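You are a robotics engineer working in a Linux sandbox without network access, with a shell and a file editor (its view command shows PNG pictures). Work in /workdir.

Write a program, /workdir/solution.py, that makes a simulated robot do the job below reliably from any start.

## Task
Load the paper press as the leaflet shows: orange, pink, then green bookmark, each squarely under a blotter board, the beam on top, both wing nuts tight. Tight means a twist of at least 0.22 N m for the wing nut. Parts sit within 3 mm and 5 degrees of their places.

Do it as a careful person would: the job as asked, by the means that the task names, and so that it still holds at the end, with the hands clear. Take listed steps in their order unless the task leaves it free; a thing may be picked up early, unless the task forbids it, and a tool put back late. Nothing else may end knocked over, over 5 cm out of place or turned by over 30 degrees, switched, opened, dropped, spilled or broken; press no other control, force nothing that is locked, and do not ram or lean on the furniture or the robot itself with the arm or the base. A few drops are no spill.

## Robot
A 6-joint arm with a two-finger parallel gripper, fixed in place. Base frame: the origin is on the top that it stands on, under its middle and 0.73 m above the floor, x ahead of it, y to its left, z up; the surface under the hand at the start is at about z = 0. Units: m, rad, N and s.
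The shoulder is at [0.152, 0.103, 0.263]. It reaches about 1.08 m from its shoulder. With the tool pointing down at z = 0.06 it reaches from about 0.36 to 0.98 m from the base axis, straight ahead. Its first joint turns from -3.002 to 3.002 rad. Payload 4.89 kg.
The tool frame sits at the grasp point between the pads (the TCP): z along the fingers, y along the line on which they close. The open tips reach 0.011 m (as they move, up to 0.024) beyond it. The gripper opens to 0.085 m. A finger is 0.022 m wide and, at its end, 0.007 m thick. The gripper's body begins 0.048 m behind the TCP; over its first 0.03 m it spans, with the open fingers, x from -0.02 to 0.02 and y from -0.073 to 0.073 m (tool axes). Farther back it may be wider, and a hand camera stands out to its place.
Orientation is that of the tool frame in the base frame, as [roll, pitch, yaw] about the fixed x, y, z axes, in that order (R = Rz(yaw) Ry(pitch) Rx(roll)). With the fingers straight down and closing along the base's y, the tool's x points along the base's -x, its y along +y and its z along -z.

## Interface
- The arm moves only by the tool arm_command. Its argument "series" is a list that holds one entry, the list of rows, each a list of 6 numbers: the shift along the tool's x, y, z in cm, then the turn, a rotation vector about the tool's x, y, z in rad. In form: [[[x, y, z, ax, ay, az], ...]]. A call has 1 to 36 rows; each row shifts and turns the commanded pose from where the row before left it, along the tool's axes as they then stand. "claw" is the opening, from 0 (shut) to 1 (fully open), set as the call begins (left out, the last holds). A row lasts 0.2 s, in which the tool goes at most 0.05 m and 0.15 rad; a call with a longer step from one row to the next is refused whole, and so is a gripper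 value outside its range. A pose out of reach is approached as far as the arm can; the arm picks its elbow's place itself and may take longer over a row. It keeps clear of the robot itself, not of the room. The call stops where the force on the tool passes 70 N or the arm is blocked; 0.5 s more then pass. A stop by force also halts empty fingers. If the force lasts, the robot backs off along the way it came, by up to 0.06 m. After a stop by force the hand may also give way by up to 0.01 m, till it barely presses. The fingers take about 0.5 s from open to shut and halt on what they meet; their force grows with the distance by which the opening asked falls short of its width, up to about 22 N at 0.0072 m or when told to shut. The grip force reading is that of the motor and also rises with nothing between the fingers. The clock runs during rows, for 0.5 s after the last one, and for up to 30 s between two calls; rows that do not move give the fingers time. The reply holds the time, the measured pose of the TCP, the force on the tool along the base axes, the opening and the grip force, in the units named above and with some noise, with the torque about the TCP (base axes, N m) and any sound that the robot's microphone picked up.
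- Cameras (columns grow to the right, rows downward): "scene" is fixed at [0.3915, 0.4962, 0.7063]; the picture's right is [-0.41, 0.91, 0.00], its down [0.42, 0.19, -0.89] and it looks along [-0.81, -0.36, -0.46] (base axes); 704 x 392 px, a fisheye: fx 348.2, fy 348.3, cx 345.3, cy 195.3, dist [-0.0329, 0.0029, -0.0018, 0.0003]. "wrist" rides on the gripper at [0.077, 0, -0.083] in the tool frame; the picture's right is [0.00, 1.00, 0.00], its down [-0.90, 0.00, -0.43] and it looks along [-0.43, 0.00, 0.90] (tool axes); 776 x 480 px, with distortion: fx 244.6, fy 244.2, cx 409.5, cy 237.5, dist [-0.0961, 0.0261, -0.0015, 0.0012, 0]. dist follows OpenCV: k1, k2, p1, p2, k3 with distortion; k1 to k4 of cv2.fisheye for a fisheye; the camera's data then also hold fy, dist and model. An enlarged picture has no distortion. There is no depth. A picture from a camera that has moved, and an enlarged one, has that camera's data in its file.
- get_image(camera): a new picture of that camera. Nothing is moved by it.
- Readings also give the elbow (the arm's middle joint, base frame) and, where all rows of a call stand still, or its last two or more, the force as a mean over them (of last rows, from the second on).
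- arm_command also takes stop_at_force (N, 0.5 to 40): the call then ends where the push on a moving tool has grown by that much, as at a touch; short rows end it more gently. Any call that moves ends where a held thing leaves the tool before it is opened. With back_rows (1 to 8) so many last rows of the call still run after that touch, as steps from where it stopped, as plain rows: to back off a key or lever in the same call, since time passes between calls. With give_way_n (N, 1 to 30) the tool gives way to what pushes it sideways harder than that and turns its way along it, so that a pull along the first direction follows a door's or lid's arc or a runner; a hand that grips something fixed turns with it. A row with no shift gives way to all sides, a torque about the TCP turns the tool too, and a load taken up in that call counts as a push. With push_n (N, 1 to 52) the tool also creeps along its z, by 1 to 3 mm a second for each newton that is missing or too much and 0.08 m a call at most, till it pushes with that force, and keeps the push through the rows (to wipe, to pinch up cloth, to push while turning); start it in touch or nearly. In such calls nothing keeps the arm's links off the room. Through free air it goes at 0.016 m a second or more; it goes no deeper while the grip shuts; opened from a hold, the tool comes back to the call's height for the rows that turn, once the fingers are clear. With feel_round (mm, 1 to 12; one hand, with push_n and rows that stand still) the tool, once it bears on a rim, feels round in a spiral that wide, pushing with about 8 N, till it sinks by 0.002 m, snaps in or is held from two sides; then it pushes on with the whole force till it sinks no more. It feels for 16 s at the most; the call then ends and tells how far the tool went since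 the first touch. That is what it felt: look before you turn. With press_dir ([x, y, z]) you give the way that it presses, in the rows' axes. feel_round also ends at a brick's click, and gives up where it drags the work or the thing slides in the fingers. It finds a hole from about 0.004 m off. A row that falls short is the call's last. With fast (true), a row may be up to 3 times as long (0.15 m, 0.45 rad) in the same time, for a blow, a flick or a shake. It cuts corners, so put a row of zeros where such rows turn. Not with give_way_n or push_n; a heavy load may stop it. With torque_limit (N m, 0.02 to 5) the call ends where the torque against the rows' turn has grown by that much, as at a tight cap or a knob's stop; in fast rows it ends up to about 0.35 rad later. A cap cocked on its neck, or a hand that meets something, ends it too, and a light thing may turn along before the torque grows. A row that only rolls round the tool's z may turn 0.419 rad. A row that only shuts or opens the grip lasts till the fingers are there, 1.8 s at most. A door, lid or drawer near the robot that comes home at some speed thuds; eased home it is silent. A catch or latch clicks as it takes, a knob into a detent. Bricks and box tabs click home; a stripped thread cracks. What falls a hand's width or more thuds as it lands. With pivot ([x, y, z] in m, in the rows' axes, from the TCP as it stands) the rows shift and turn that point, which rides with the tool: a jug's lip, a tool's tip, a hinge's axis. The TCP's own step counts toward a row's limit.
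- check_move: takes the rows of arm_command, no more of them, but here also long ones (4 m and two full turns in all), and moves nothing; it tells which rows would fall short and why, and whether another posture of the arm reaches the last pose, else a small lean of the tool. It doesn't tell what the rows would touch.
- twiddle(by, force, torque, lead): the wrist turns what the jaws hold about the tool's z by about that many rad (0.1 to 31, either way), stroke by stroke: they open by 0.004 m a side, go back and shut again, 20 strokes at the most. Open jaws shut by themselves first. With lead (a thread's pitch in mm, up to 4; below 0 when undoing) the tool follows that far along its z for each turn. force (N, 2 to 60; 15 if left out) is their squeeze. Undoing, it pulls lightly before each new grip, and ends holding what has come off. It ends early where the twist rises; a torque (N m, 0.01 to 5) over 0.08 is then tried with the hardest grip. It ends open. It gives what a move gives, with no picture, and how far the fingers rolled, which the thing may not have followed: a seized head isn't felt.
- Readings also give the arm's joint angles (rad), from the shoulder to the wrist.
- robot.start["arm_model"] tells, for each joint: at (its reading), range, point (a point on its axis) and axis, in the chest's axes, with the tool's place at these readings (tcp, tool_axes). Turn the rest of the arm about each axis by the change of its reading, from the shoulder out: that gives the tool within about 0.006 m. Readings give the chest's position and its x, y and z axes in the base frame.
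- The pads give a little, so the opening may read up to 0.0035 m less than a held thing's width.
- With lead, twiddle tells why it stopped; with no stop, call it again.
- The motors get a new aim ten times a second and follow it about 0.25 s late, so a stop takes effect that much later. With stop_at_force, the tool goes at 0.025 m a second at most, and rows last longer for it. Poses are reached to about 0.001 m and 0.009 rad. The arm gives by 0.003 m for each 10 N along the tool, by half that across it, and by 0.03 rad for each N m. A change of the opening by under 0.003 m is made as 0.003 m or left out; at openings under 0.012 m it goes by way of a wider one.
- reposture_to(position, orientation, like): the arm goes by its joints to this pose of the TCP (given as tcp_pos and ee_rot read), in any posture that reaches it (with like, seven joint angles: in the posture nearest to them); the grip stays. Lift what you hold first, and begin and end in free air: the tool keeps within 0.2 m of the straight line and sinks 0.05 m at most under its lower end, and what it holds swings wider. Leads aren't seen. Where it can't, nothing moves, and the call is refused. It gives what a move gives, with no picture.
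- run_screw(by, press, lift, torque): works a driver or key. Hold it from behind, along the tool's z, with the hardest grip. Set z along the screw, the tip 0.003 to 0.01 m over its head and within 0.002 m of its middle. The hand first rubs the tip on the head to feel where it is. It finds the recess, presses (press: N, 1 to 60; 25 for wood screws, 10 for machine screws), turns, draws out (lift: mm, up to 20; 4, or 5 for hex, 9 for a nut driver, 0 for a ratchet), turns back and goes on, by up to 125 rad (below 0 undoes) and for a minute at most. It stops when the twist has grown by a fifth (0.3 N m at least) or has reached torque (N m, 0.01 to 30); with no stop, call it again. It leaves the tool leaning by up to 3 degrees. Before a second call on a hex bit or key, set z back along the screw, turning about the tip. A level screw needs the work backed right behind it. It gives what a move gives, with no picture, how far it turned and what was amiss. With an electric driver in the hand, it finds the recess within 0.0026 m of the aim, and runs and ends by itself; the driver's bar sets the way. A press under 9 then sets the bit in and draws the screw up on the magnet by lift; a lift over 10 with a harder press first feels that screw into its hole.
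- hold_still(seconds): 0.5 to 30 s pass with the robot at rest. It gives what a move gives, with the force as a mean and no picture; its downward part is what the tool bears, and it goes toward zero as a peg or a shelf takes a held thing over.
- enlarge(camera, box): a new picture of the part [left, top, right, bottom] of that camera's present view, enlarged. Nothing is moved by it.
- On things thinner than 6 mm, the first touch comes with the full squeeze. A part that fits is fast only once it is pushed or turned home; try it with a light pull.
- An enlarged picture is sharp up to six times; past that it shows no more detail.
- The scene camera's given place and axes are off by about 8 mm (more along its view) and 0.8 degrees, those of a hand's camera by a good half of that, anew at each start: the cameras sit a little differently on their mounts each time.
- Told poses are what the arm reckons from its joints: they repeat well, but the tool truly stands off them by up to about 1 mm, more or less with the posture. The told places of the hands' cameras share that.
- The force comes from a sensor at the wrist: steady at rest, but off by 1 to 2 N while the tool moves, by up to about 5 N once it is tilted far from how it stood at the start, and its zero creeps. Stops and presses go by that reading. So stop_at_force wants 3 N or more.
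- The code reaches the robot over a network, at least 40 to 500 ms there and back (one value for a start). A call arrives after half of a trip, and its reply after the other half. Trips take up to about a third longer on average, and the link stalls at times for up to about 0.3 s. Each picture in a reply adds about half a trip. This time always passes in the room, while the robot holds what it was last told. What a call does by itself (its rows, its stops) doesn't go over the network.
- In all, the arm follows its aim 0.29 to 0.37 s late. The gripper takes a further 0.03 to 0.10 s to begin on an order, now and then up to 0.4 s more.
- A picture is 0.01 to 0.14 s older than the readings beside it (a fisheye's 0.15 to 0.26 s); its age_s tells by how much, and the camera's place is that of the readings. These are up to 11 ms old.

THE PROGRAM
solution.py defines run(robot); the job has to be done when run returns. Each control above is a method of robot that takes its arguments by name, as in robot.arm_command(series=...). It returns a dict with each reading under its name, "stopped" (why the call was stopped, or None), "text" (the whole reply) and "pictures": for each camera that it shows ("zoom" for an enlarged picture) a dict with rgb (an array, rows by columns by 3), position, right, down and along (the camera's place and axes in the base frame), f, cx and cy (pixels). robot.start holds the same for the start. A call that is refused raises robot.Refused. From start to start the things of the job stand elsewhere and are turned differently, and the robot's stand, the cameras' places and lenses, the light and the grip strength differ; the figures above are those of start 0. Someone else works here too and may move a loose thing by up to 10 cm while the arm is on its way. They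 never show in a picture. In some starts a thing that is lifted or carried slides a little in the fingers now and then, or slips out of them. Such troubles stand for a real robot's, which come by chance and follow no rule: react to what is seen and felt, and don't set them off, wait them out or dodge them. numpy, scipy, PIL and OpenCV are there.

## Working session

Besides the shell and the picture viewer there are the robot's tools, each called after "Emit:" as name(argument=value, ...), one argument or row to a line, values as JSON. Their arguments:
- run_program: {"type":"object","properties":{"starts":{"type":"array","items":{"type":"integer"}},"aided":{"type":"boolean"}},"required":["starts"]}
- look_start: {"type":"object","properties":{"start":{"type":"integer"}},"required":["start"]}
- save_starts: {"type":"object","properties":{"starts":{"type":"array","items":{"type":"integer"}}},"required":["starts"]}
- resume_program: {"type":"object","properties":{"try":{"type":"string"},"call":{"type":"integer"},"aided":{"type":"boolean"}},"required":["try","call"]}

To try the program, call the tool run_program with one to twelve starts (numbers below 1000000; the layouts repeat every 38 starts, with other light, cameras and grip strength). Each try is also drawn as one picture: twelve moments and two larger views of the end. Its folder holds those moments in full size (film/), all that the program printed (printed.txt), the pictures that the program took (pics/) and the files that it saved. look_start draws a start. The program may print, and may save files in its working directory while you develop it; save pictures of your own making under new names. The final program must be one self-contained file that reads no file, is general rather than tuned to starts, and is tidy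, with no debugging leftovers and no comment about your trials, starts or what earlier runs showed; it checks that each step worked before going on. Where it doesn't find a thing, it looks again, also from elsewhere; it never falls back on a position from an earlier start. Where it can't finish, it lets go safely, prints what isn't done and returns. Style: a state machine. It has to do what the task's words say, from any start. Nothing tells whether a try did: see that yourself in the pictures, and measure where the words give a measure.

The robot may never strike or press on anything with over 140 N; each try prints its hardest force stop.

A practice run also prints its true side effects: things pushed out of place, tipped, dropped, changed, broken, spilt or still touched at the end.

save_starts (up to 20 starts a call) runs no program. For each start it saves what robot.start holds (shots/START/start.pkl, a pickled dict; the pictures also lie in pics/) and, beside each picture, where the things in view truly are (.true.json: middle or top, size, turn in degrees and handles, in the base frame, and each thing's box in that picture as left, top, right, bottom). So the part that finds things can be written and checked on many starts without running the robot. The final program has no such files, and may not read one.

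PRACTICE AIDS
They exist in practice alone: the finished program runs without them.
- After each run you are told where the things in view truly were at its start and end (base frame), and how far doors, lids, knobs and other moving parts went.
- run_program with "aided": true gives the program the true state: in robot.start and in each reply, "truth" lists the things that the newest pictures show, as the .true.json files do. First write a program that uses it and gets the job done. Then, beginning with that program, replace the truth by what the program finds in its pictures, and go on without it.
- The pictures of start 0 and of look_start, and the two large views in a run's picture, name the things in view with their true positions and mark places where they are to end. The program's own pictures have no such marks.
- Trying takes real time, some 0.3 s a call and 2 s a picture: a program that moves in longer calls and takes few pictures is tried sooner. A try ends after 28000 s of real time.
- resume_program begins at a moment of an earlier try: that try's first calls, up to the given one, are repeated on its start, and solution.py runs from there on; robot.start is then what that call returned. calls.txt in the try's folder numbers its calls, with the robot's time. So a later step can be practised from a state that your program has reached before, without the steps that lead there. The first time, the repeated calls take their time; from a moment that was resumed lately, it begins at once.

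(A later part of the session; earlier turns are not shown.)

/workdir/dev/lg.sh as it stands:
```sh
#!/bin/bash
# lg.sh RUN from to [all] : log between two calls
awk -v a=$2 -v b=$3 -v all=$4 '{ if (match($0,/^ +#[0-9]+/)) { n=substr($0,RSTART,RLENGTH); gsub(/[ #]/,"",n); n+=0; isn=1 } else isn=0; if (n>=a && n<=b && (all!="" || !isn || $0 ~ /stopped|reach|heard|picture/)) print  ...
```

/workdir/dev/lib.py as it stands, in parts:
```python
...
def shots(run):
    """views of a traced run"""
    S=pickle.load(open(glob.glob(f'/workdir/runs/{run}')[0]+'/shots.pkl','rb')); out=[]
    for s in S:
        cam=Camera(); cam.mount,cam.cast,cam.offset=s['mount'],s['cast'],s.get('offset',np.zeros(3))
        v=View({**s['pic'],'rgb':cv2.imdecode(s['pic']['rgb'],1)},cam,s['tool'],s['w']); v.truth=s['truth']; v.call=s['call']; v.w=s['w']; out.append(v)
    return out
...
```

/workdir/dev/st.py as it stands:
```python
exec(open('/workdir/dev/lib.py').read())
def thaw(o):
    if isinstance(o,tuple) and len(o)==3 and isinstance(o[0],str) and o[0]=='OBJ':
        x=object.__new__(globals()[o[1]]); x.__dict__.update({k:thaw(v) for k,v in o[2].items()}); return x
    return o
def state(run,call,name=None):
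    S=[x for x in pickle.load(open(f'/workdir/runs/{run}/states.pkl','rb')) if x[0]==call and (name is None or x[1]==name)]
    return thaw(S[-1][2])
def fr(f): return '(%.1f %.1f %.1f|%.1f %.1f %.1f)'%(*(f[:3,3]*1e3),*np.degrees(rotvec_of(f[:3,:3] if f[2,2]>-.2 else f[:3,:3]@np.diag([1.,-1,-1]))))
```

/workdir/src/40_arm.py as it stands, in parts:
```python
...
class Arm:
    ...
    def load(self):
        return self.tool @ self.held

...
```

```bash
cd /workdir && for a in "047_start185 272 291" "047_start179 252 268"; do bash dev/lg.sh $a a | grep -v picture | cut -c1-150 | grep -vE "^ ?(>|==)"; echo; done; cat > dev/t_x.py <<'EOF'
exec(open('/workdir/dev/st.py').read())
for run in ('047_start185','047_start179','047_start176','047_start155'):
    P=pickle.load(open(f'/workdir/runs/{run}/shots.pkl','rb')); last=None
    for s in P:
        for t in s['truth'] or []:
            if t['name']=='press beam':
                k=(t['foot_top_z'],t.get('tilt'))
                if k!=last: print(run,s['call'],t['centre'],k); last=k
EOF
python dev/t_x.py | grep -v "0.4[0-9][0-9], -" | awk '{print}' | cut -c1-120
```

```text
 #272 t428.9 (387.9 -530.5 102.7|0.2 -0.4 89.9) w43.9 g27.7 F[ 0.9  0.5 -2.5] Tz0.000 q6 0.34
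 < carry None  (0.0s)
 < is_outlined True  (0.0s)
 < press_is_unchanged True  (0.1s)
 < measure_held 0.0003 (-0.0 -0.6 8.9|0.1 -0.5 0.3) (0.1s)
 < carry_part lay_part  (0.2s)
 #275 t431.6 (245.6 -529.7 122.7|0.4 -0.2 90.5) w43.9 g27.6 F[ 1.2 -0.3 -1.2] Tz0.010 q6 0.09 
 #276 t432.8 (245.7 -529.6 122.7|0.3 -0.3 90.5) w43.9 g28.1 F[ 1.2 -0.4 -1. ] Tz0.000 q6 0.09 
 #277 t433.9 (246.4 -530.6 122.8|0.3 -0.3 90.5) w43.9 g27.9 F[ 0.5  0.6 -1.2] Tz0.020 q6 0.09 
 < measure_held 0.0008 (0.4 -0.8 9.4|0.2 -0.6 0.3) (0.1s)
 #279 t435.4 (246.3 -530.6 122.9|0.2 -1.0 90.0) w43.9 g27.3 F[ 0.9 -0.3 -1.4] Tz0.010 q6 0.09 
 #280 t436.6 (246.3 -530.6 123.6|0.2 -0.8 90.1) w43.9 g27.4 F[ 1.5  0.1 -1.6] Tz0.020 q6 0.09 
 < measure_held 0.0005 (0.7 -0.9 9.5|0.3 -0.9 0.3) (0.1s)
 < align None  (0.2s)
 #282 t439.1 (246.1 -530.8 113.5|0.3 -0.9 90.1) w43.9 g27.5 F[-0.4  0.1 -0.7] Tz0.040 q6 0.09 
 < measure_held 0.0006 (0.3 -0.7 9.3|0.4 -0.6 0.2) (0.1s)
 < thread_part None  (0.3s)
 #284 t441.7 (246.4 -530.6 91.5|0.5 -1.0 90.0) w43.9 g28.5 F[0.2 0.3 0.1] Tz0.020 q6 0.09 stopped in row 9: FORCE
 #285 t443.0 (246.1 -530.6 90.6|0.4 -0.9 90.0) w43.9 g27.6 F[ 0.2 -0.4  0.9] Tz0.010 q6 0.09 stopped in row 3: FORCE
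 #286 t444.3 (246.1 -530.6 90.6|0.4 -0.9 90.0) w43.9 g27.2 F[0.7 0.2 0.5] Tz0.000 q6 0.09 stopped in row 3: FORCE
 #287 t445.7 (246.1 -530.6 90.5|0.4 -0.9 90.0) w43.9 g27.7 F[0.4 0.3 1.6] Tz0.020 q6 0.09 stopped in row 3: FORCE
 #288 t446.6 (246.1 -530.6 90.6|0.4 -0.9 90.0) w43.9 g26.9 F[0.5 0.3 0.2] Tz0.010 q6 0.09 
 #289 t448.2 (246.1 -530.6 90.6|0.4 -0.9 90.0) w58.3 g0.0 F[ 0.5  0.3 -0.2] Tz0.020 q6 0.09
 < lay_part check_layer  (0.3s)
 #290 t449.6 (245.8 -548.4 164.6|0.4 0.1 90.0) w70.3 g0.0 F[ 1.2 -0.1 -0.4] Tz-0.010 q6 0.09 
 < check_press View (245.4 -530.2 29.8|0.0 0.0 90.1) (0.1s)
 < is_outlined True  (0.0s)
 < is_seated True  (0.0s)
 < check_layer choose  (0.1s)

 < is_outlined True  (0.0s)
 < press_is_unchanged True  (0.1s)
 < measure_held 0.0002 (0.3 0.3 9.8|0.2 -0.1 0.0) (0.0s)
 < carry_part lay_part  (0.2s)
 #254 t363.6 (247.9 -551.5 123.0|0.2 -0.4 82.6) w43.9 g21.7 F[ 0.5 -0.3 -1. ] Tz0.030 q6 0.23 
 < measure_held 0.0011 (0.7 -0.3 10.1|0.2 -0.3 0.3) (0.1s)
 #256 t364.8 (248.0 -551.5 124.0|0.2 -0.4 83.1) w43.9 g21.4 F[ 0.3 -0.6 -1.4] Tz0.020 q6 0.22 
 #257 t365.8 (248.9 -551.8 123.4|0.2 -0.4 83.1) w43.9 g21.3 F[ 0.2 -0.4 -1.2] Tz0.010 q6 0.22 
 < measure_held 0.0000 (0.6 -0.3 10.1|0.2 -0.3 0.3) (0.1s)
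 < align None  (0.1s)
 #259 t368.0 (248.1 -552.2 113.8|0.2 -0.4 83.1) w43.9 g21.7 F[ 0.4 -0.1 -0.8] Tz0.010 q6 0.22 
 < measure_held 0.0003 (0.6 -0.1 10.1|0.2 -0.4 0.2) (0.6s)
 < thread_part None  (0.7s)
 #261 t370.7 (248.1 -551.6 92.7|0.2 -0.4 83.0) w43.9 g21.8 F[ 0.4 -0.1  0. ] Tz0.020 q6 0.22 stopped in row 8: FORCE
 #262 t371.8 (248.2 -551.5 91.7|0.1 -0.3 83.1) w43.9 g21.8 F[0.6 0.2 0.3] Tz0.020 q6 0.22 stopped in row 2: FORCE
 #263 t372.9 (248.2 -551.6 91.3|0.1 -0.3 83.0) w43.9 g21.5 F[ 0.5 -0.4  0.8] Tz0.020 q6 0.22 stopped in row 3: FORCE
 #264 t374.1 (248.2 -551.5 91.2|0.1 -0.3 83.0) w43.9 g21.9 F[ 0.9 -0.6  1.6] Tz0.010 q6 0.22 stopped in row 3: FORCE
 #265 t374.9 (248.2 -551.4 91.3|0.1 -0.3 83.0) w43.9 g22.5 F[ 1.  -0.6  0.7] Tz0.020 q6 0.22 
 #266 t376.4 (248.2 -551.4 91.2|0.1 -0.3 83.0) w58.4 g0.1 F[ 0.8 -0.6  0.1] Tz0.030 q6 0.22
 < lay_part check_layer  (0.7s)
 #267 t377.6 (246.5 -569.2 164.5|-0.1 -0.1 82.6) w70.4 g0.1 F[ 0.6 -0.5 -0.7] Tz0.010 q6 0.22 
 < check_press View (248.4 -551.2 29.6|0.0 0.0 82.6) (0.1s)
 < is_outlined True  (0.0s)
 < is_seated True  (0.0s)
 < check_layer choose  (0.1s)

047_start185 273 [0.388, -0.53, 0.085] ([0.076, 0.095], 0)
047_start185 274 [0.388, -0.53, 0.085] ([0.075, 0.095], 0)
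047_start185 278 [0.246, -0.53, 0.105] ([0.096, 0.115], 0)
047_start185 281 [0.246, -0.53, 0.106] ([0.096, 0.117], 1)
047_start185 283 [0.246, -0.53, 0.096] ([0.085, 0.107], 1)
047_start185 291 [0.246, -0.53, 0.074] ([0.06, 0.089], 3)
047_start185 327 [0.245, -0.529, 0.069] ([0.06, 0.078], 0)
047_start185 542 [0.246, -0.528, 0.068] ([0.059, 0.077], 0)
047_start179 252 [0.39, -0.569, 0.085] ([0.075, 0.095], 0)
047_start179 255 [0.249, -0.551, 0.105] ([0.095, 0.115], 0)
047_start179 258 [0.25, -0.552, 0.106] ([0.096, 0.116], 0)
047_start179 260 [0.249, -0.552, 0.096] ([0.086, 0.106], 0)
047_start179 268 [0.249, -0.551, 0.074] ([0.06, 0.089], 3)
047_start176 327 [0.396, -0.539, 0.086] ([0.076, 0.096], 0)
047_start176 330 [0.254, -0.545, 0.106] ([0.096, 0.116], 0)
047_start176 334 [0.255, -0.546, 0.097] ([0.086, 0.107], 1)
047_start176 342 [0.255, -0.546, 0.074] ([0.06, 0.089], 3)
047_start176 420 [0.255, -0.545, 0.074] ([0.059, 0.089], 3)
047_start155 249 [0.387, -0.523, 0.086] ([0.076, 0.095], 0)
047_start155 252 [0.245, -0.53, 0.106] ([0.095, 0.117], 1)
047_start155 254 [0.245, -0.531, 0.096] ([0.085, 0.107], 1)
047_start155 259 [0.246, -0.53, 0.069] ([0.06, 0.078], 0)
047_start155 527 [0.246, -0.529, 0.068] ([0.059, 0.077], 0)
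```

```bash
cd /workdir && ls && wc -l src/*.py && cat src/00_head.py src/10_geom.py
```

```text
build.py
dev
pics
runs
shots
solution.py
src
start0
tab.py
    17 src/00_head.py
   182 src/10_geom.py
   449 src/20_vision.py
   162 src/30_nuts.py
   219 src/40_arm.py
   132 src/50_plan.py
   842 src/60_job.py
  2003 total
"""Loads the paper press: orange, pink and green bookmark, each under a blotter board, the beam on top,
and both wing nuts screwed on and tightened.

Everything is found with the hand camera, by laying edge models of the parts on its pictures.  The job
is a state machine (class Job): each state does one step, checks it and names the next state.

    find_press -> survey                    find the base, calibrate the camera on it, note what stands round
    find_nut -> take_nut -> park_nut        stand both nuts on their hubs in the open
    find_part -> take_part -> carry_part -> lay_part -> check_layer         for each of the seven layers
    find_nut -> take_nut -> start_nut -> screw_down -> check_nuts           for each nut
    tighten -> check_nuts -> finish

A step that fails raises a Setback.  Then recover frees the hand, and the job looks again and goes on
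from what it sees.  Where it makes no more progress, give_up lets go and prints what is not done.

Units are m, rad and N.  A pose, or frame, is a 4 x 4 matrix in the robot's base frame.
"""
import contextlib
import copy
import functools
import itertools

import cv2
import numpy as np

MM = 0.001
X, Y, Z = np.eye(3)

# Sizes of the parts: length, width, thickness.  A flat part's frame sits in the middle
# of its top face, x along it.  A nut's frame sits under its hub, x along the wings.
SIZE = {
    "base": (0.250, 0.090, 0.030),
    "board": (0.226, 0.056, 0.008),
    "beam": (0.230, 0.044, 0.018),
    "beam rest": (0.240, 0.110, 0.008),
    "orange": (0.150, 0.050, 0.002),
    "pink": (0.150, 0.050, 0.002),
    "green": (0.150, 0.050, 0.002),
}
BOOKMARKS = ("orange", "pink", "green")
NAMES = {"board": "blotter board", "beam": "beam", **{colour: f"{colour} bookmark" for colour in BOOKMARKS}}
STACK = ("orange", "board", "pink", "board", "green", "board", "beam")
OUTLINE = (0.152, 0.0503)       # the frame printed on each blotter
BASE_RIM = (0.2488, 0.0892)     # where the base's rounded edges show
STUD_X, STUD_TOP, STUD_R, HOLE_R = 0.097, 0.062, 0.004, 0.005
STUDS = np.array([(STUD_X, 0, STUD_TOP), (-STUD_X, 0, STUD_TOP)])
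RAIL_TOP = 0.016
HUB_R, HUB_H = 0.009, 0.011
WING_T = 0.0038
WING = MM * np.array([(6.0, 2.2), (13.0, 3.1), (20.0, 11.6), (20.5, 13.0), (20.5, 17.5), (20.2, 19.5),
                      (19.0, 21.2), (17.0, 22.0), (14.0, 22.0), (12.5, 21.5), (11.3, 20.5), (6.0, 10.5)])
NUT_MIDDLE = np.array([0, 0, 0.0105])
PITCH, LEAD_IN = 0.00125, 0.007         # a nut drops that far over its stud before the thread takes

WORK_MIDDLE = np.array([0.24, -0.53, 0.0])      # where the search for the things begins
FULL_OPENING = 0.085
WRIST_BACK = 0.242              # from the TCP back to the wrist's middle
CLEAR_HEIGHT = 0.13             # the TCP's height at which a held part passes over the studs
STILL = [0.0] * 6


# ---------------------------------------------------------------- geometry

def turn(rotvec):
    return cv2.Rodrigues(np.asarray(rotvec, float))[0]


def rotvec_of(rotation):
    return cv2.Rodrigues(np.ascontiguousarray(rotation))[0].ravel()


def pose(position=(0, 0, 0), rotation=None):
    frame = np.eye(4)
    frame[:3, 3] = position
    if rotation is not None:
        frame[:3, :3] = rotation
    return frame


def flat_pose(position, yaw):
    return pose(position, turn(Z * yaw))


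def inverse(frame):
    return pose(-frame[:3, :3].T @ frame[:3, 3], frame[:3, :3].T)


def apply(frame, points):
    return np.asarray(points) @ frame[:3, :3].T + frame[:3, 3]


def shifted(frame, offset):
    return pose(frame[:3, 3] + offset, frame[:3, :3])


def nudged(frame, change):
    """The frame after a small shift and turn along its own axes."""
    return frame @ pose(change[:3], turn(change[3:]))


def change_between(a, b):
    """The shift and turn along a's axes that lead to b."""
    step = inverse(a) @ b
    return np.concatenate([step[:3, 3], rotvec_of(step[:3, :3])])


def unit(vector):
    return vector / (np.linalg.norm(vector, axis=-1, keepdims=True) + 1e-12)


def rays_at(angles):
    return np.stack([np.cos(angles), np.sin(angles), 0 * angles], 1)


def wrap(angle, period=2 * np.pi):
    return (angle + period / 2) % period - period / 2


def yaw_of(frame):
    return np.arctan2(frame[1, 0], frame[0, 0])


def tilt_of(frame):
    return np.arccos(np.clip(frame[2, 2], -1, 1))


def apart(a, b):
    """Distance between two frames, seen from above."""
    return np.linalg.norm(a[:2, 3] - b[:2, 3])


def is_near(a, b, distance):
    """Whether two points are that near to each other, seen from above."""
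    return np.linalg.norm(a[:2] - b[:2]) < distance


def same_way_round(frame, way=Y):
    """The parts look alike end for end; this is the frame whose x runs nearer to that way."""
    return frame if frame[:3, 0] @ way >= 0 else frame @ flat_pose((0, 0, 0), np.pi)


def pointing_down(yaw, lean=0.0):
    """Tool axes with x (the camera's side) toward yaw; lean > 0 lowers the camera."""
    return turn(Z * yaw) @ np.diag([1.0, -1.0, -1.0]) @ turn(-Y * lean)


def box_corners(low, high):
    return np.array([(x, y, z) for x in (low[0], high[0]) for y in (low[1], high[1])
                     for z in (low[2], high[2])])


def part_box(kind):
    length, width, thickness = SIZE[kind]
    return (-length / 2, -width / 2, -thickness), (length / 2, width / 2, 0.0)


def around(frame, kind, margin):
    """The corners of a box that holds a flat part with a margin."""
    low, high = part_box(kind)
    return apply(frame, box_corners(np.subtract(low, (margin, margin, 0)), np.add(high, (margin, margin, 0))))


def around_press(frame):
    studs = box_corners((-0.105, -0.01, STUD_TOP), (0.105, 0.01, STUD_TOP))
    return np.vstack([around(frame, "base", 0.006), apply(frame, studs)])


def stack_height(layers):
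    return sum(SIZE[kind][2] for kind in STACK[:layers])


def gap_under(nut):
    """The room between the beam and a nut on its stud, given in the frame of the press."""
    return nut[2, 3] - stack_height(len(STACK))


def finger_reach(opening):
    """How far the fingertips stand beyond the TCP; they swing on an arc."""
    return np.sqrt(0.05715 ** 2 - (opening / 2 - 0.0049) ** 2) - 0.0326


def mast_limit(y):
    """The least x of the wrist at which the arm surely misses the robot's own mast."""
    return 0.26 + 0.42 * y


def hand_boxes(opening):
    """The gripper as boxes (low corner, high corner) in the tool frame, pads first."""
    tip, inner = finger_reach(opening), opening / 2
    one_side = [((-0.011, inner, tip - 0.038), (0.011, inner + 0.0075, tip)),
                ((-0.008, inner, tip - 0.038), (0.008, inner + 0.016, tip - 0.020)),
                ((-0.014, inner, tip - 0.058), (0.014, inner + 0.032, tip - 0.038)),
                ((-0.020, 0.005, -0.080), (0.020, inner + 0.014, tip - 0.038)),
                ((-0.014, 0.020, -0.095), (0.014, max(0.069, inner + 0.032), tip - 0.058))]
    boxes = []
    for low, high in one_side:
        boxes += [(low, high), ((low[0], -high[1], low[2]), (high[0], -low[1], high[2]))]
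    return boxes + [((-0.031, -0.040, -0.100), (0.031, 0.040, -0.062)),
                    ((-0.038, -0.040, -0.150), (0.038, 0.040, -0.100))]
```

```bash
cd /workdir && cat src/60_job.py | head -480
```

```text
# ---------------------------------------------------------------- the job

LOOKOUTS = ((0, 0), (0, 0.25), (0, -0.28), (-0.22, -0.05), (-0.18, -0.3))      # about the middle of the work
PARKING = [(x, y) for x in (0.06, 0.09, 0.02, 0.13) for y in (-0.52, -0.6, -0.45, -0.56, -0.68) if x > mast_limit(y)]

TIP_DEPTH = {"board": 0.007, "beam": 0.013, **dict.fromkeys(BOOKMARKS, 0.0045)}
GRIP_TRIES = {"board": 3, "beam": 6, "nut": 5, **dict.fromkeys(BOOKMARKS, 2)}     # before the part is shifted
PINCH_LEAN = -0.5       # on a flat support, only the corners of leaning fingertips get hold of a bookmark
LANE = {1: 0.105, -1: -0.142}       # where parts wait beside the press: on its open side, on the beam's side
CARRY_LIFT = 0.016                  # how far above their seats they are carried

PROBES = MM * np.array([(0, 0, 0), (0, 0, 0), (1.2, 0, 0), (-1.2, 0, 0), (0, 1.2, 0), (0, -1.2, 0)])

NUT_GRIP_HEIGHT = 0.030     # of the TCP over the hub's foot
ROLL_LIMIT = 2.9
FORK_OPENING, FORK_PLAY = 0.024, 0.72       # and the turn until the fingers meet the wings
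# Stud and twist (N m).  One nut alone would tip the beam, so both are run down and then tightened in turn.
TIGHTENING = ((1, 0.15), (0, 0.3), (1, 0.4), (0, 0.4), (1, 0.4))

PATIENCE = 100      # so many states may pass without progress
NUT_PATIENCE = 30   # and so many before a nut that will not stand up is left for later


class Job:
    def __init__(self, robot):
        self.arm = Arm(robot)
        self.press = None               # the base's top face
        self.layers = 0                 # how many parts of STACK lie in the press
        self.begun = 0                  # and how many have been taken up
        self.dropped = False            # whether the last of them fell and has not been put right
        self.standing = []              # loose nuts that were seen to stand on their hubs
        self.threaded = [None, None]    # the nuts on the studs, in the frame of the press
        self.tight = 0                  # how many steps of TIGHTENING are done
        self.overviews = []
        self.supply = []                # the kinds and poses of the parts on their rails
        self.beam_rest = self.beam = None
        self.brass = []                 # places where a loose nut may lie
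        self.lead = None                # where to look first for the thing in work
        self.part = self.nut = None     # where that thing lay before it was taken
        self.origin = None              # the tool's pose as it was taken
        self.grip = None
        self.bad_grips = []
        self.putting_down = False
        self.press_drawn = False        # whether the press was drawn aside to make room
        self.reviewed = False           # whether the press was seen from above after a doubt
        self.idle = 0                   # how many states have passed without progress

    # ---- what is known

    @property
    def kind(self):
        return STACK[self.layers]

    @property
    def stacked(self):
        return self.layers == len(STACK)

    @property
    def stud(self):
        """The first stud whose nut is not yet down at the beam, or None."""
        return next((index for index, nut in enumerate(self.threaded) if nut is None or gap_under(nut) > 0.0004), None)

    @property
    def progress(self):
        return self.layers, sum(nut is not None for nut in self.threaded), self.tight, len(self.standing)

    @property
    def rests(self):
        return [box_under(frame, kind, 0.014) for kind, frame in self.supply]

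    def seat(self, layers, lift=0.0):
        """Where the top face of so many layers belongs."""
        return self.press @ pose((0, 0, stack_height(layers) + lift))

    def press_boxes(self):
        boxes = [box_under(self.press, "base")]
        boxes += [box_under(self.seat(n), kind) for n, kind in enumerate(STACK[:self.layers], 1)
                  if kind not in BOOKMARKS]
        tops = [(STUD_R, STUD_TOP) if nut is None else (NUT_SPAN / 2, nut[2, 3] + 0.022) for nut in self.threaded]
        return boxes + [post_box(self.press, x, 0, *top) for x, top in zip(STUDS[:, 0], tops)]

    def floor_at(self, place):
        """The height of the stack, the base or the table, whichever is under a place."""
        return max((frame[2, 3] for frame, low, high in self.press_boxes()[:-2]
                    if clearance([(*place[:2], 0)], [(frame, low, high)]) < 0), default=0.0)

    def obstacles(self, nut):
        """What the hand has to miss at a nut."""
        middle, back = apply(nut, NUT_MIDDLE), apply(nut, NUT_POINTS)[:, 0].max() + 0.002
        boxes = self.press_boxes() + self.rests + [leaflet_box(max(BACK_LIMIT, back))]
        boxes += [nut_box(place) for place in self.brass if np.linalg.norm((place - middle)[:2]) > 0.025]
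        if self.beam_rest is not None:
            pegs = [post_box(self.beam_rest, x, 0.028, 0.0035, 0.008) for x in (-0.05, 0.05)]
            boxes += [box_under(self.beam_rest, "beam rest")] + pegs
            if not self.stacked:
                boxes.append(box_under(self.beam, "beam"))
        return [box for box in boxes if clearance([apply(nut, (0, 0, 0.004))], [box]) > 0]

    def is_untried(self, tool):
        changes = (change_between(tool, bad) for bad in self.bad_grips)
        return all(np.linalg.norm(c[:3]) > 0.0028 or np.linalg.norm(c[3:]) > 0.12 for c in changes)

    # ---- looking

    def overview(self, index):
        """A picture from one of the lookouts, taken once until forgotten."""
        while len(self.overviews) <= index:
            middle = WORK_MIDDLE + (*LOOKOUTS[len(self.overviews)], 0)
            self.arm.visit(pose(middle + (0.09, 0, 0.33), pointing_down(np.pi, -0.4)), FULL_OPENING)
            self.overviews.append((self.arm.zoom(middle + box_corners((-0.24, -0.26, 0), (0.24, 0.26, 0))), middle))
        return self.overviews[index]

    def sightings(self, kind, heights, lookouts=range(len(LOOKOUTS))):
        """Places of a kind of part, from one lookout after another.  Boards come from the open side
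        first, so that none is carried over another."""
        for view, middle in map(self.overview, lookouts):
            found = find_parts(view, kind, middle, (0.24, 0.3), heights)
            yield from sorted(found, key=lambda frame: frame[0, 3]) if kind == "board" else found

    def brass_seen(self, index):
        view, middle = self.overview(index)
        return self.brass_in(view, middle, (0.26, 0.28))

    def brass_in(self, view, middle, half):
        """Places on the table or on the press where a picture shows brass, other than on the studs."""
        for nut in self.threaded:
            if nut is not None:
                view.hide(apply(self.press @ nut, box_corners((-0.022, -0.01, 0), (0.022, 0.01, 0.023))))
        return [place for floor in sorted({0.0, self.press[2, 3], self.floor_at(self.press[:3, 3])})
                for place in brass_spots(view, middle, half, floor + 0.012)
                if abs(self.floor_at(place) - floor) < 0.02 and place[0] < BACK_LIMIT + 0.01]

    def hover(self, frame, aside, opening):
        """Puts the camera over a flat part, or that far to its side."""
        level = flat_pose(frame[:3, 3], yaw_of(frame))
        self.arm.visit(level @ pose((-0.012, aside, max(0.115, 0.14 - frame[2, 3])), pointing_down(0)), opening)

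    def fit_press(self, view, seed, reaches=(3, 1.5, 1)):
        return Fit([view], PressEdges(stack_height(min(self.layers + 1, len(STACK)))), seed, LYING, reaches)

    def search_press(self):
        """The likeliest place of the press in a wide picture."""
        view, tops = self.arm.look(), {(kind, stack_height(n)) for n, kind in enumerate(("base", *STACK))
                                       if kind not in BOOKMARKS and n <= self.layers + 1}
        seeds = [same_way_round(shifted(seed, -top * Z)) for kind, top in sorted(tops, key=lambda top: top[1])[-2:]
                 for seed in search(view, MODEL[kind], self.press[:3, 3], 0.14, self.press[2, 3] + top, 6)]
        fits = [self.fit_press(view, seed, (8, 5, 3, 1.5, 1)) for seed in [self.press] + seeds]
        return max(fits, key=PressEdges.merit).frame

    def check_press(self, sure=False):
        """Measures the press anew from above.  Unless sure of its place, searches where it is not plain to see."""
        place = self.press
        for _ in range(3):
            self.arm.visit(place @ pose((-0.018, 0, 0.135), pointing_down(0)), 0.07)
            view = self.arm.zoom(around_press(place))
            fit = self.fit_press(view, place, (1.5, 1) if sure else (3, 1.5, 1))
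            merit = PressEdges.merit(fit)
            if not sure and merit < 0.65:
                place = self.search_press()
                if apart(place, fit.frame) > 0.003 or merit < 0.3:
                    continue
            self.press = fit.frame
            return view
        raise Setback("the press is not to be seen")

    def press_is_unchanged(self):
        """A look from beside the press, since a held part would hide it from above."""
        view = self.arm.zoom(around_press(self.press))
        view.hide(around(self.arm.load, self.kind, 0.002))
        return self.is_outlined(view, self.layers, 0.003)

    def is_outlined(self, view, layers, tolerance):
        """Whether a picture of the press shows the edges of the top one of so many layers in their place."""
        seat = self.seat(layers)
        fit = Fit([view], MODEL[("base", *STACK)[layers]], seat, LYING, (3, 1.5, 1), 0.8)
        error = change_between(seat, fit.frame)
        return fit.score > 0.5 and np.linalg.norm(error[:2]) < tolerance and abs(error[5]) < 0.045

    def is_seated(self, view, layers, tolerance, trusted=True):
        """Whether a picture from above shows the top one of so many layers in its place."""
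        kind, seat = STACK[layers - 1], self.seat(layers)
        if kind in BOOKMARKS:
            astray = (shows_blotter(view, seat) or not has_all_edges(view, kind, seat, trusted)
                      or apart(likeliest_place(view, kind, seat), seat) > tolerance)
        else:
            astray = abs(Fit([view], MODEL[kind], seat, LEVEL, (3, 1.5, 1)).frame[2, 3] - seat[2, 3]) > 0.006
        return not astray and self.is_outlined(view, layers, tolerance) and looks_like(kind, view, seat, trusted)

    def inspect(self, kind, guess):
        """The pose of a loose part at or near a guess, from close above it; None if it is not there."""
        for _ in range(4):
            views = []
            for aside in (0.018, -0.018) if kind == "beam" else (0.045, 0):     # the beam's side looks like its top
                self.hover(guess, aside, SIZE[kind][1] + 0.016)
                views.append(self.arm.zoom(around(guess, kind, 0.014)))
            fit = fit_part(views, kind, guess)
            if convincing(kind, views[-1], fit) and apart(fit.frame, guess) < 0.012 and self.is_loose(kind, fit.frame):
                return fit.frame
            heights = [SIZE[kind][2] + 0.006, 0.035, 0.06]
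            found = [frame for frame in find_parts(self.arm.look(), kind, guess[:3, 3], 0.16, heights)
                     if self.is_loose(kind, frame)]
            if not found:
                return None
            guess = min(found, key=lambda frame: apart(frame, guess))
        return None

    def is_loose(self, kind, frame):
        """False for the press itself and for the boards that are already in it."""
        return kind != "board" or apart(frame, self.press) > 0.02 or (
            frame[2, 3] > self.seat(self.layers)[2, 3] + 0.005)

    def nut_views(self, place):
        """Close pictures of a place from three sides."""
        views = []
        for offset in ((0.04, -0.06), (-0.04, -0.06), (0, 0.03)):
            self.arm.visit(pose(place + (*offset, 0.125), pointing_down(np.pi / 2)), FULL_OPENING)
            views.append(self.arm.zoom(place + box_corners((-0.03, -0.03, -0.012), (0.03, 0.03, 0.012))))
            for frame, low, high in self.press_boxes()[:-2]:
                if frame[2, 3] > place[2]:
                    views[-1].hide(apply(frame, box_corners((*low[:2], -0.008), high)))
        return views

    def inspect_nut(self, place):
        """The pose of a loose nut at or near a place; None if there is none."""
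        for _ in range(2):
            nut = find_nut(self.nut_views(place), place)
            if nut is not None and is_near(apply(nut, NUT_MIDDLE), place, 0.018) and self.is_wanted(nut[:3, 3]):
                return nut
            spots = list(filter(self.is_wanted, self.brass_in(self.arm.look(), place, 0.13)))
            if not spots:
                return None
            place = min(spots, key=lambda spot: np.linalg.norm(spot - place))
        return None

    def is_wanted(self, place):
        """False for a nut that is on its stud and, until the stack is built, for one that stands ready."""
        settled = [self.press @ nut for nut in self.threaded if nut is not None] if self.stacked else self.standing
        return not any(is_near(place, nut[:3, 3], 0.02) for nut in settled)

    def forget_nut(self, place):
        self.standing = [nut for nut in self.standing if not is_near(nut[:3, 3], place, 0.025)]
        self.brass = [other for other in self.brass if not is_near(other, place, 0.025)]

    def nut_on_stud(self, index):
        """The pose, in the frame of the press, of the nut that is seen on a stud; None if there is none."""
        views = self.nut_views(apply(self.press, STUDS[index]) + 0.002 * Z)
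        seeds = [self.press @ flat_pose(STUDS[index] - drop * Z, yaw)
                 for drop in (0.002, 0.008, 0.014) for yaw in np.radians(np.arange(0, 180, 12))]
        seeds.sort(key=lambda seed: Fit(views, NUT_TOP, seed, UPRIGHT, (3,)).score)
        fit = best_of(Fit(views, NUT_TOP, seed, UPRIGHT, (3, 2, 1.5, 1, 0.7)) for seed in seeds[-6:])
        nut = inverse(self.press) @ fit.frame
        if fit.score < 0.6 or not is_near(nut[:3, 3], STUDS[index], 0.003):
            return None
        return flat_pose((*STUDS[index, :2], nut[2, 3]), yaw_of(nut))

    def measure_held(self):
        """Finds how the held flat part sits in the fingers; tells by how much that is news."""
        guess = self.arm.load
        view = self.arm.zoom(around(guess, self.kind, 0.008))
        changes = [(slide, 0, 0, 0, pitch, 0) for pitch in (0, -0.08, 0.08, -0.2, 0.2) for slide in (0, -0.008, 0.008)]
        best = Fit([view], MODEL[self.kind], guess, HELD, (1.5, 1))
        for change in changes:
            if best.score > 0.85 and best.sides.min() > 0.4:
                break
            fit = Fit([view], MODEL[self.kind], nudged(guess, np.array(change)), HELD, (5, 3, 3, 1.5, 1))
            best = fit if fit.score > best.score + 0.02 else best
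        if best.score < 0.55:
            raise Setback(f"the {NAMES[self.kind]} is not seen in the fingers")
        before, self.arm.held = self.arm.held, inverse(self.arm.tool) @ best.frame
        return np.abs(apply(before, STUDS * (1, 1, 0)) - apply(self.arm.held, STUDS * (1, 1, 0))).max()

    # ---- states: each does a step, checks it and names the next state

    def choose(self):
        if self.press is None:
            return self.find_press
        if self.layers == 0 and len(self.standing) < 2 and self.idle < NUT_PATIENCE:
            return self.find_nut
        if not self.stacked:
            return self.find_part
        if self.stud is not None:
            return self.find_nut if self.threaded[self.stud] is None else self.screw_down
        return self.tighten if self.tight < len(TIGHTENING) else self.finish

    def find_press(self):
        arm = self.arm
        arm.go(shifted(arm.tool, Z * max(0.35 - arm.tool[2, 3], 0)))
        arm.swing_toward(WORK_MIDDLE)
        arm.visit(pose(WORK_MIDDLE + (0.1, 0, 0.38), pointing_down(np.pi, -0.4)), FULL_OPENING)
        arm.camera.cast = colour_cast(arm.look(), WORK_MIDDLE)
        for self.press in self.sightings("base", [SIZE["base"][2]]):
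            self.press[2, 3] = SIZE["base"][2]
            views = []
            for *place, heading, lean in ((0, -0.08, 0.14, 0, 0), (0, 0.1, 0.14, 0, 0), (-0.03, 0, 0.14, np.pi / 2, 0),
                                          (0.02, 0, 0.2, 0, -0.4), (0, 0, 0.14, -np.pi / 2, 0), (-0.01, 0, 0.12, 0, 0)):
                arm.visit(self.press @ pose(place, pointing_down(heading, lean)))
                views.append(arm.zoom(around_press(self.press)))
            self.press = calibrate(arm.camera, views, self.press)
            if self.press is not None:
                self.press = self.fit_press(views[-1], self.press).frame
                return self.survey
        self.press = None
        raise Setback("the press was not found")

    def survey(self):
        """Notes what stands round the nuts."""
        self.supply = [(kind, frame) for kind in ("board", *BOOKMARKS)
                       for frame in self.sightings(kind, [SIZE[kind][2] + RAIL_TOP], [1 + (kind == "board")])
                       if self.is_loose(kind, frame)]
        self.brass = self.brass_seen(0)
        guess = next(self.sightings("beam", [0.026]), None)
        self.beam = None if guess is None else self.inspect("beam", guess)
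        if self.beam is not None:
            self.beam_rest = self.beam @ pose((0, 0.03, -SIZE["beam"][2]))
        return self.choose

    # ---- states for the flat parts

    def find_part(self):
        kind = self.kind
        leads = [] if self.lead is None else [self.lead]
        self.lead = self.nut = None
        heights = [SIZE[kind][2] + 0.012, self.seat(self.layers + 1)[2, 3]]
        for guess in itertools.chain(leads, self.sightings(kind, heights)):
            if self.is_loose(kind, guess):
                self.part = self.inspect(kind, guess)
                if self.part is not None:
                    return self.take_part
        return self.recount

    def recount(self):
        """The part is nowhere else, so looks whether it lies in the press after all."""
        view = self.check_press()
        for layers in range(self.begun, self.layers, -1):
            if self.is_seated(view, layers, 0.0025):
                self.layers = layers
                return self.choose
        if self.begun == len(STACK) and not self.press_drawn:
            return self.draw_press
        raise Setback(f"the {NAMES[self.kind]} was not found")

    def grips_for(self, kind):
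        """Tool poses on the part that leave the hand room there and in the press, the best first."""
        _, width, thickness = SIZE[kind]
        leans, places = (0, 0.08, 0.16, -0.16, 0.3, -0.3), (0, 0.025, -0.025)
        if kind in BOOKMARKS:
            on_rails = abs(self.part[2, 3] - RAIL_TOP - thickness) < 0.003 and tilt_of(self.part) < 0.05
            leans = (0, -0.25, -0.35, PINCH_LEAN) if on_rails else (PINCH_LEAN, PINCH_LEAN - 0.2)
            places += (-0.066,)
        choices = sorted(itertools.product(leans, places), key=lambda choice: abs(choice[0]) + 8 * abs(choice[1]))
        hand = hand_points(width + 0.010)
        hand = hand[hand[:, 2] < finger_reach(width) - 0.014]
        for heading, (lean, along) in itertools.product((0, np.pi), choices):
            tips = pose((along, 0, 0.007 * abs(np.sin(lean)) - TIP_DEPTH[kind]), pointing_down(0, lean))
            grip = tips @ pose((0, 0, -finger_reach(width)))
            here = self.part @ flat_pose((0, 0, 0), heading) @ grip
            if all(clearance(apply(tool, hand), self.press_boxes()) > 0.0005
                   for tool in (here, self.seat(self.layers + 1) @ grip)):
                yield here

    def takes_two(self, grip):
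        """Whether a grip would also take a bookmark that waits under the wanted one."""
        waiting = [box_under(frame, kind) for kind, frame in self.supply
                   if kind in BOOKMARKS and kind in STACK[self.layers + 1:]]
        return clearance(apply(grip, box_surface((-0.014, -0.025, 0.02), (0.014, 0.025, 0.03), 0.007)), waiting) < 0

    def take_part(self):
        arm, kind = self.arm, self.kind
        _, width, thickness = SIZE[kind]
        self.lead, self.putting_down = self.part, False
        off_seat, roll = change_between(self.seat(self.layers + 1), self.part), abs(self.part[2, 1])
        if (kind in BOOKMARKS and abs(off_seat[2]) < 0.004 and tilt_of(self.part) < 0.06
                and np.linalg.norm(off_seat[:2]) < 0.045 and len(self.bad_grips) < 4):
            confirmed = len(self.bad_grips) > 1 and np.linalg.norm(off_seat[:2]) < 0.0015 and abs(off_seat[5]) < 0.03
            return self.count_layer if confirmed else self.slide_part
        grips = self.grips_for(kind) if roll < 0.1 + 30 * thickness and len(self.bad_grips) < GRIP_TRIES[kind] else ()
        grips = sorted(grips, key=self.takes_two)
        grip = arm.first_in_reach(filter(self.is_untried, grips))
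        if grip is None:
            self.bad_grips, self.overviews = [], []
            if self.side_of(self.part) < 0 and apart(self.part, self.press) < 0.12 and not self.press_drawn:
                return self.draw_press
            return self.topple_part if roll > 0.1 else self.drag_part
        self.bad_grips.append(grip)
        arm.come_to(grip, width + 0.010, TIP_DEPTH[kind] + 0.012)
        if arm.feel(grip, 4) and not arm.is_at(grip, 0.005):
            raise Setback(f"the fingers came down on something at the {NAMES[kind]}")
        arm.grip(width - 0.004 if kind in BOOKMARKS else 0)
        if abs(arm.opening - width + 0.0015) > 0.003 or not arm.holds:
            raise Setback(f"the fingers did not get the {NAMES[kind]}")
        self.origin, self.begun, self.dropped = arm.tool, max(self.begun, self.layers + 1), False
        arm.held = inverse(arm.tool) @ same_way_round(self.part, arm.tool[:3, 0])
        arm.lift(0.02)
        self.bad_grips = []
        self.measure_held()
        return self.carry_part

    def put_fingertips(self, place, heading, opening):
        """Comes straight down toward a place; tells whether the fingertips met something."""
        tools = [pose(place + finger_reach(opening) * Z, pointing_down(heading + half)) for half in (0, np.pi)]
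        tool = self.arm.first_in_reach(tools)
        if tool is None:
            raise Setback(f"the {NAMES[self.kind]} is out of reach")
        self.bad_grips.append(tool)
        self.arm.come_to(tool, opening, max(self.part[2, 3] - place[2], 0) + 0.014)
        return self.arm.feel(tool, 3.5)

    def shove(self, goal, place, opening):
        """Presses the fingertips on a place of the part and slides it to a pose."""
        arm = self.arm
        if not self.put_fingertips(place - 0.008 * Z, yaw_of(self.part) + np.pi / 2, opening):
            raise Setback(f"the fingertips did not meet the {NAMES[self.kind]}")
        arm.draw(goal @ inverse(flat_pose(self.part[:3, 3], yaw_of(self.part))) @ arm.tool)
        self.lead = goal

    def slide_part(self):
        """Slides a bookmark that lies askew on the stack into its place."""
        seat = same_way_round(self.seat(self.layers + 1), self.part[:3, 0])
        seat[2, 3] = self.part[2, 3]
        self.shove(seat, (seat[:3, 3] + self.part[:3, 3]) / 2, FULL_OPENING)
        self.dropped = apart(seat, self.part) > 0.008
        return self.check_layer

    def drag_part(self):
        """Draws a part that cannot be gripped where it lies out from the press."""
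        middle, outward = self.part[:3, 3], self.press[:3, 1] * self.side_of(self.part)
        self.shove(flat_pose(middle + 0.035 * outward, yaw_of(self.part)), middle, 0)
        self.bad_grips = []
        return self.find_part

    def topple_part(self):
        """Pushes aslant at one end of a leaning part, so that it slides down and lies flat."""
        arm, part = self.arm, same_way_round(self.part, self.press[:3, 3] - self.part[:3, 3])
        along, downhill = unit(part[:3, 0] * (1, 1, 0)), unit(part[:3, 2] * (1, 1, 0))
        place = apply(part, (-SIZE[self.kind][0] / 2, 0, 0)) - 0.02 * along + 0.006 * downhill
        place[2] = max(place[2] - 0.03, 0.001)
        if self.put_fingertips(place, yaw_of(part) + np.pi / 2, 0):
            arm.move(shifted(arm.tool, 0.002 * Z))
        arm.feel(shifted(arm.tool, 0.012 * along), 6)
        arm.feel(shifted(arm.tool, 0.04 * along + 0.03 * downhill), 6)
        arm.move(shifted(arm.tool, 0.002 * Z - 0.012 * along), shifted(arm.tool, 0.04 * Z - 0.012 * along))
        self.lead = flat_pose((*(part[:3, 3] + 0.04 * along + 0.02 * downhill)[:2], SIZE[self.kind][2]), yaw_of(part))
        self.bad_grips = []
        return self.find_part

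    def draw_press(self):
        """Frees a part that has fallen between the press and the beam rest: draws the press aside
        by its studs, then sweeps over the gap to lay down what stands on edge there."""
        arm, aside = self.arm, 0.028 * self.press[:3, 1]
        self.press_drawn, self.overviews = True, []
        for stud in STUDS:
            grip = self.press @ pose(stud + (finger_reach(0) - 0.018) * Z, pointing_down(0))
            arm.come_to(grip, 0.05, 0.024)
            if not arm.feel(grip, 4):
                arm.grip(0)
                arm.feel(shifted(grip, aside), 15)
                arm.grip(0.05)
            arm.rise(0.03)
        self.press = shifted(self.press, 0.85 * aside)
        self.check_press()
        sweep = self.press @ pose((0, -0.05, finger_reach(0) + 0.004), pointing_down(0))
        arm.come_to(sweep, 0, 0.035)
        if not arm.feel(sweep, 3.5):
            arm.feel(shifted(sweep, -2 * aside), 6)
        arm.rise(0.04)
        self.lead = self.in_lane(-1, SIZE[self.kind][2])
        return self.find_part

    def side_of(self, frame):
        """1 for the open side of the press, -1 for a place alongside it on the beam's side."""
        along, across, _ = apply(inverse(self.press), frame[:3, 3])
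        return -1 if across < -0.03 and abs(along) < 0.18 else 1

    def way_clear(self, frames):
        """Whether the held part and the hand miss the press on a way through these poses of the part."""
        points = np.vstack([box_surface(*part_box(self.kind), 0.006),
                            apply(inverse(self.arm.held), hand_points(round(self.arm.opening, 3)))])
        return all(clearance(apply(nudged(a, t * change_between(a, b)), points), self.press_boxes()) > 0.005
```

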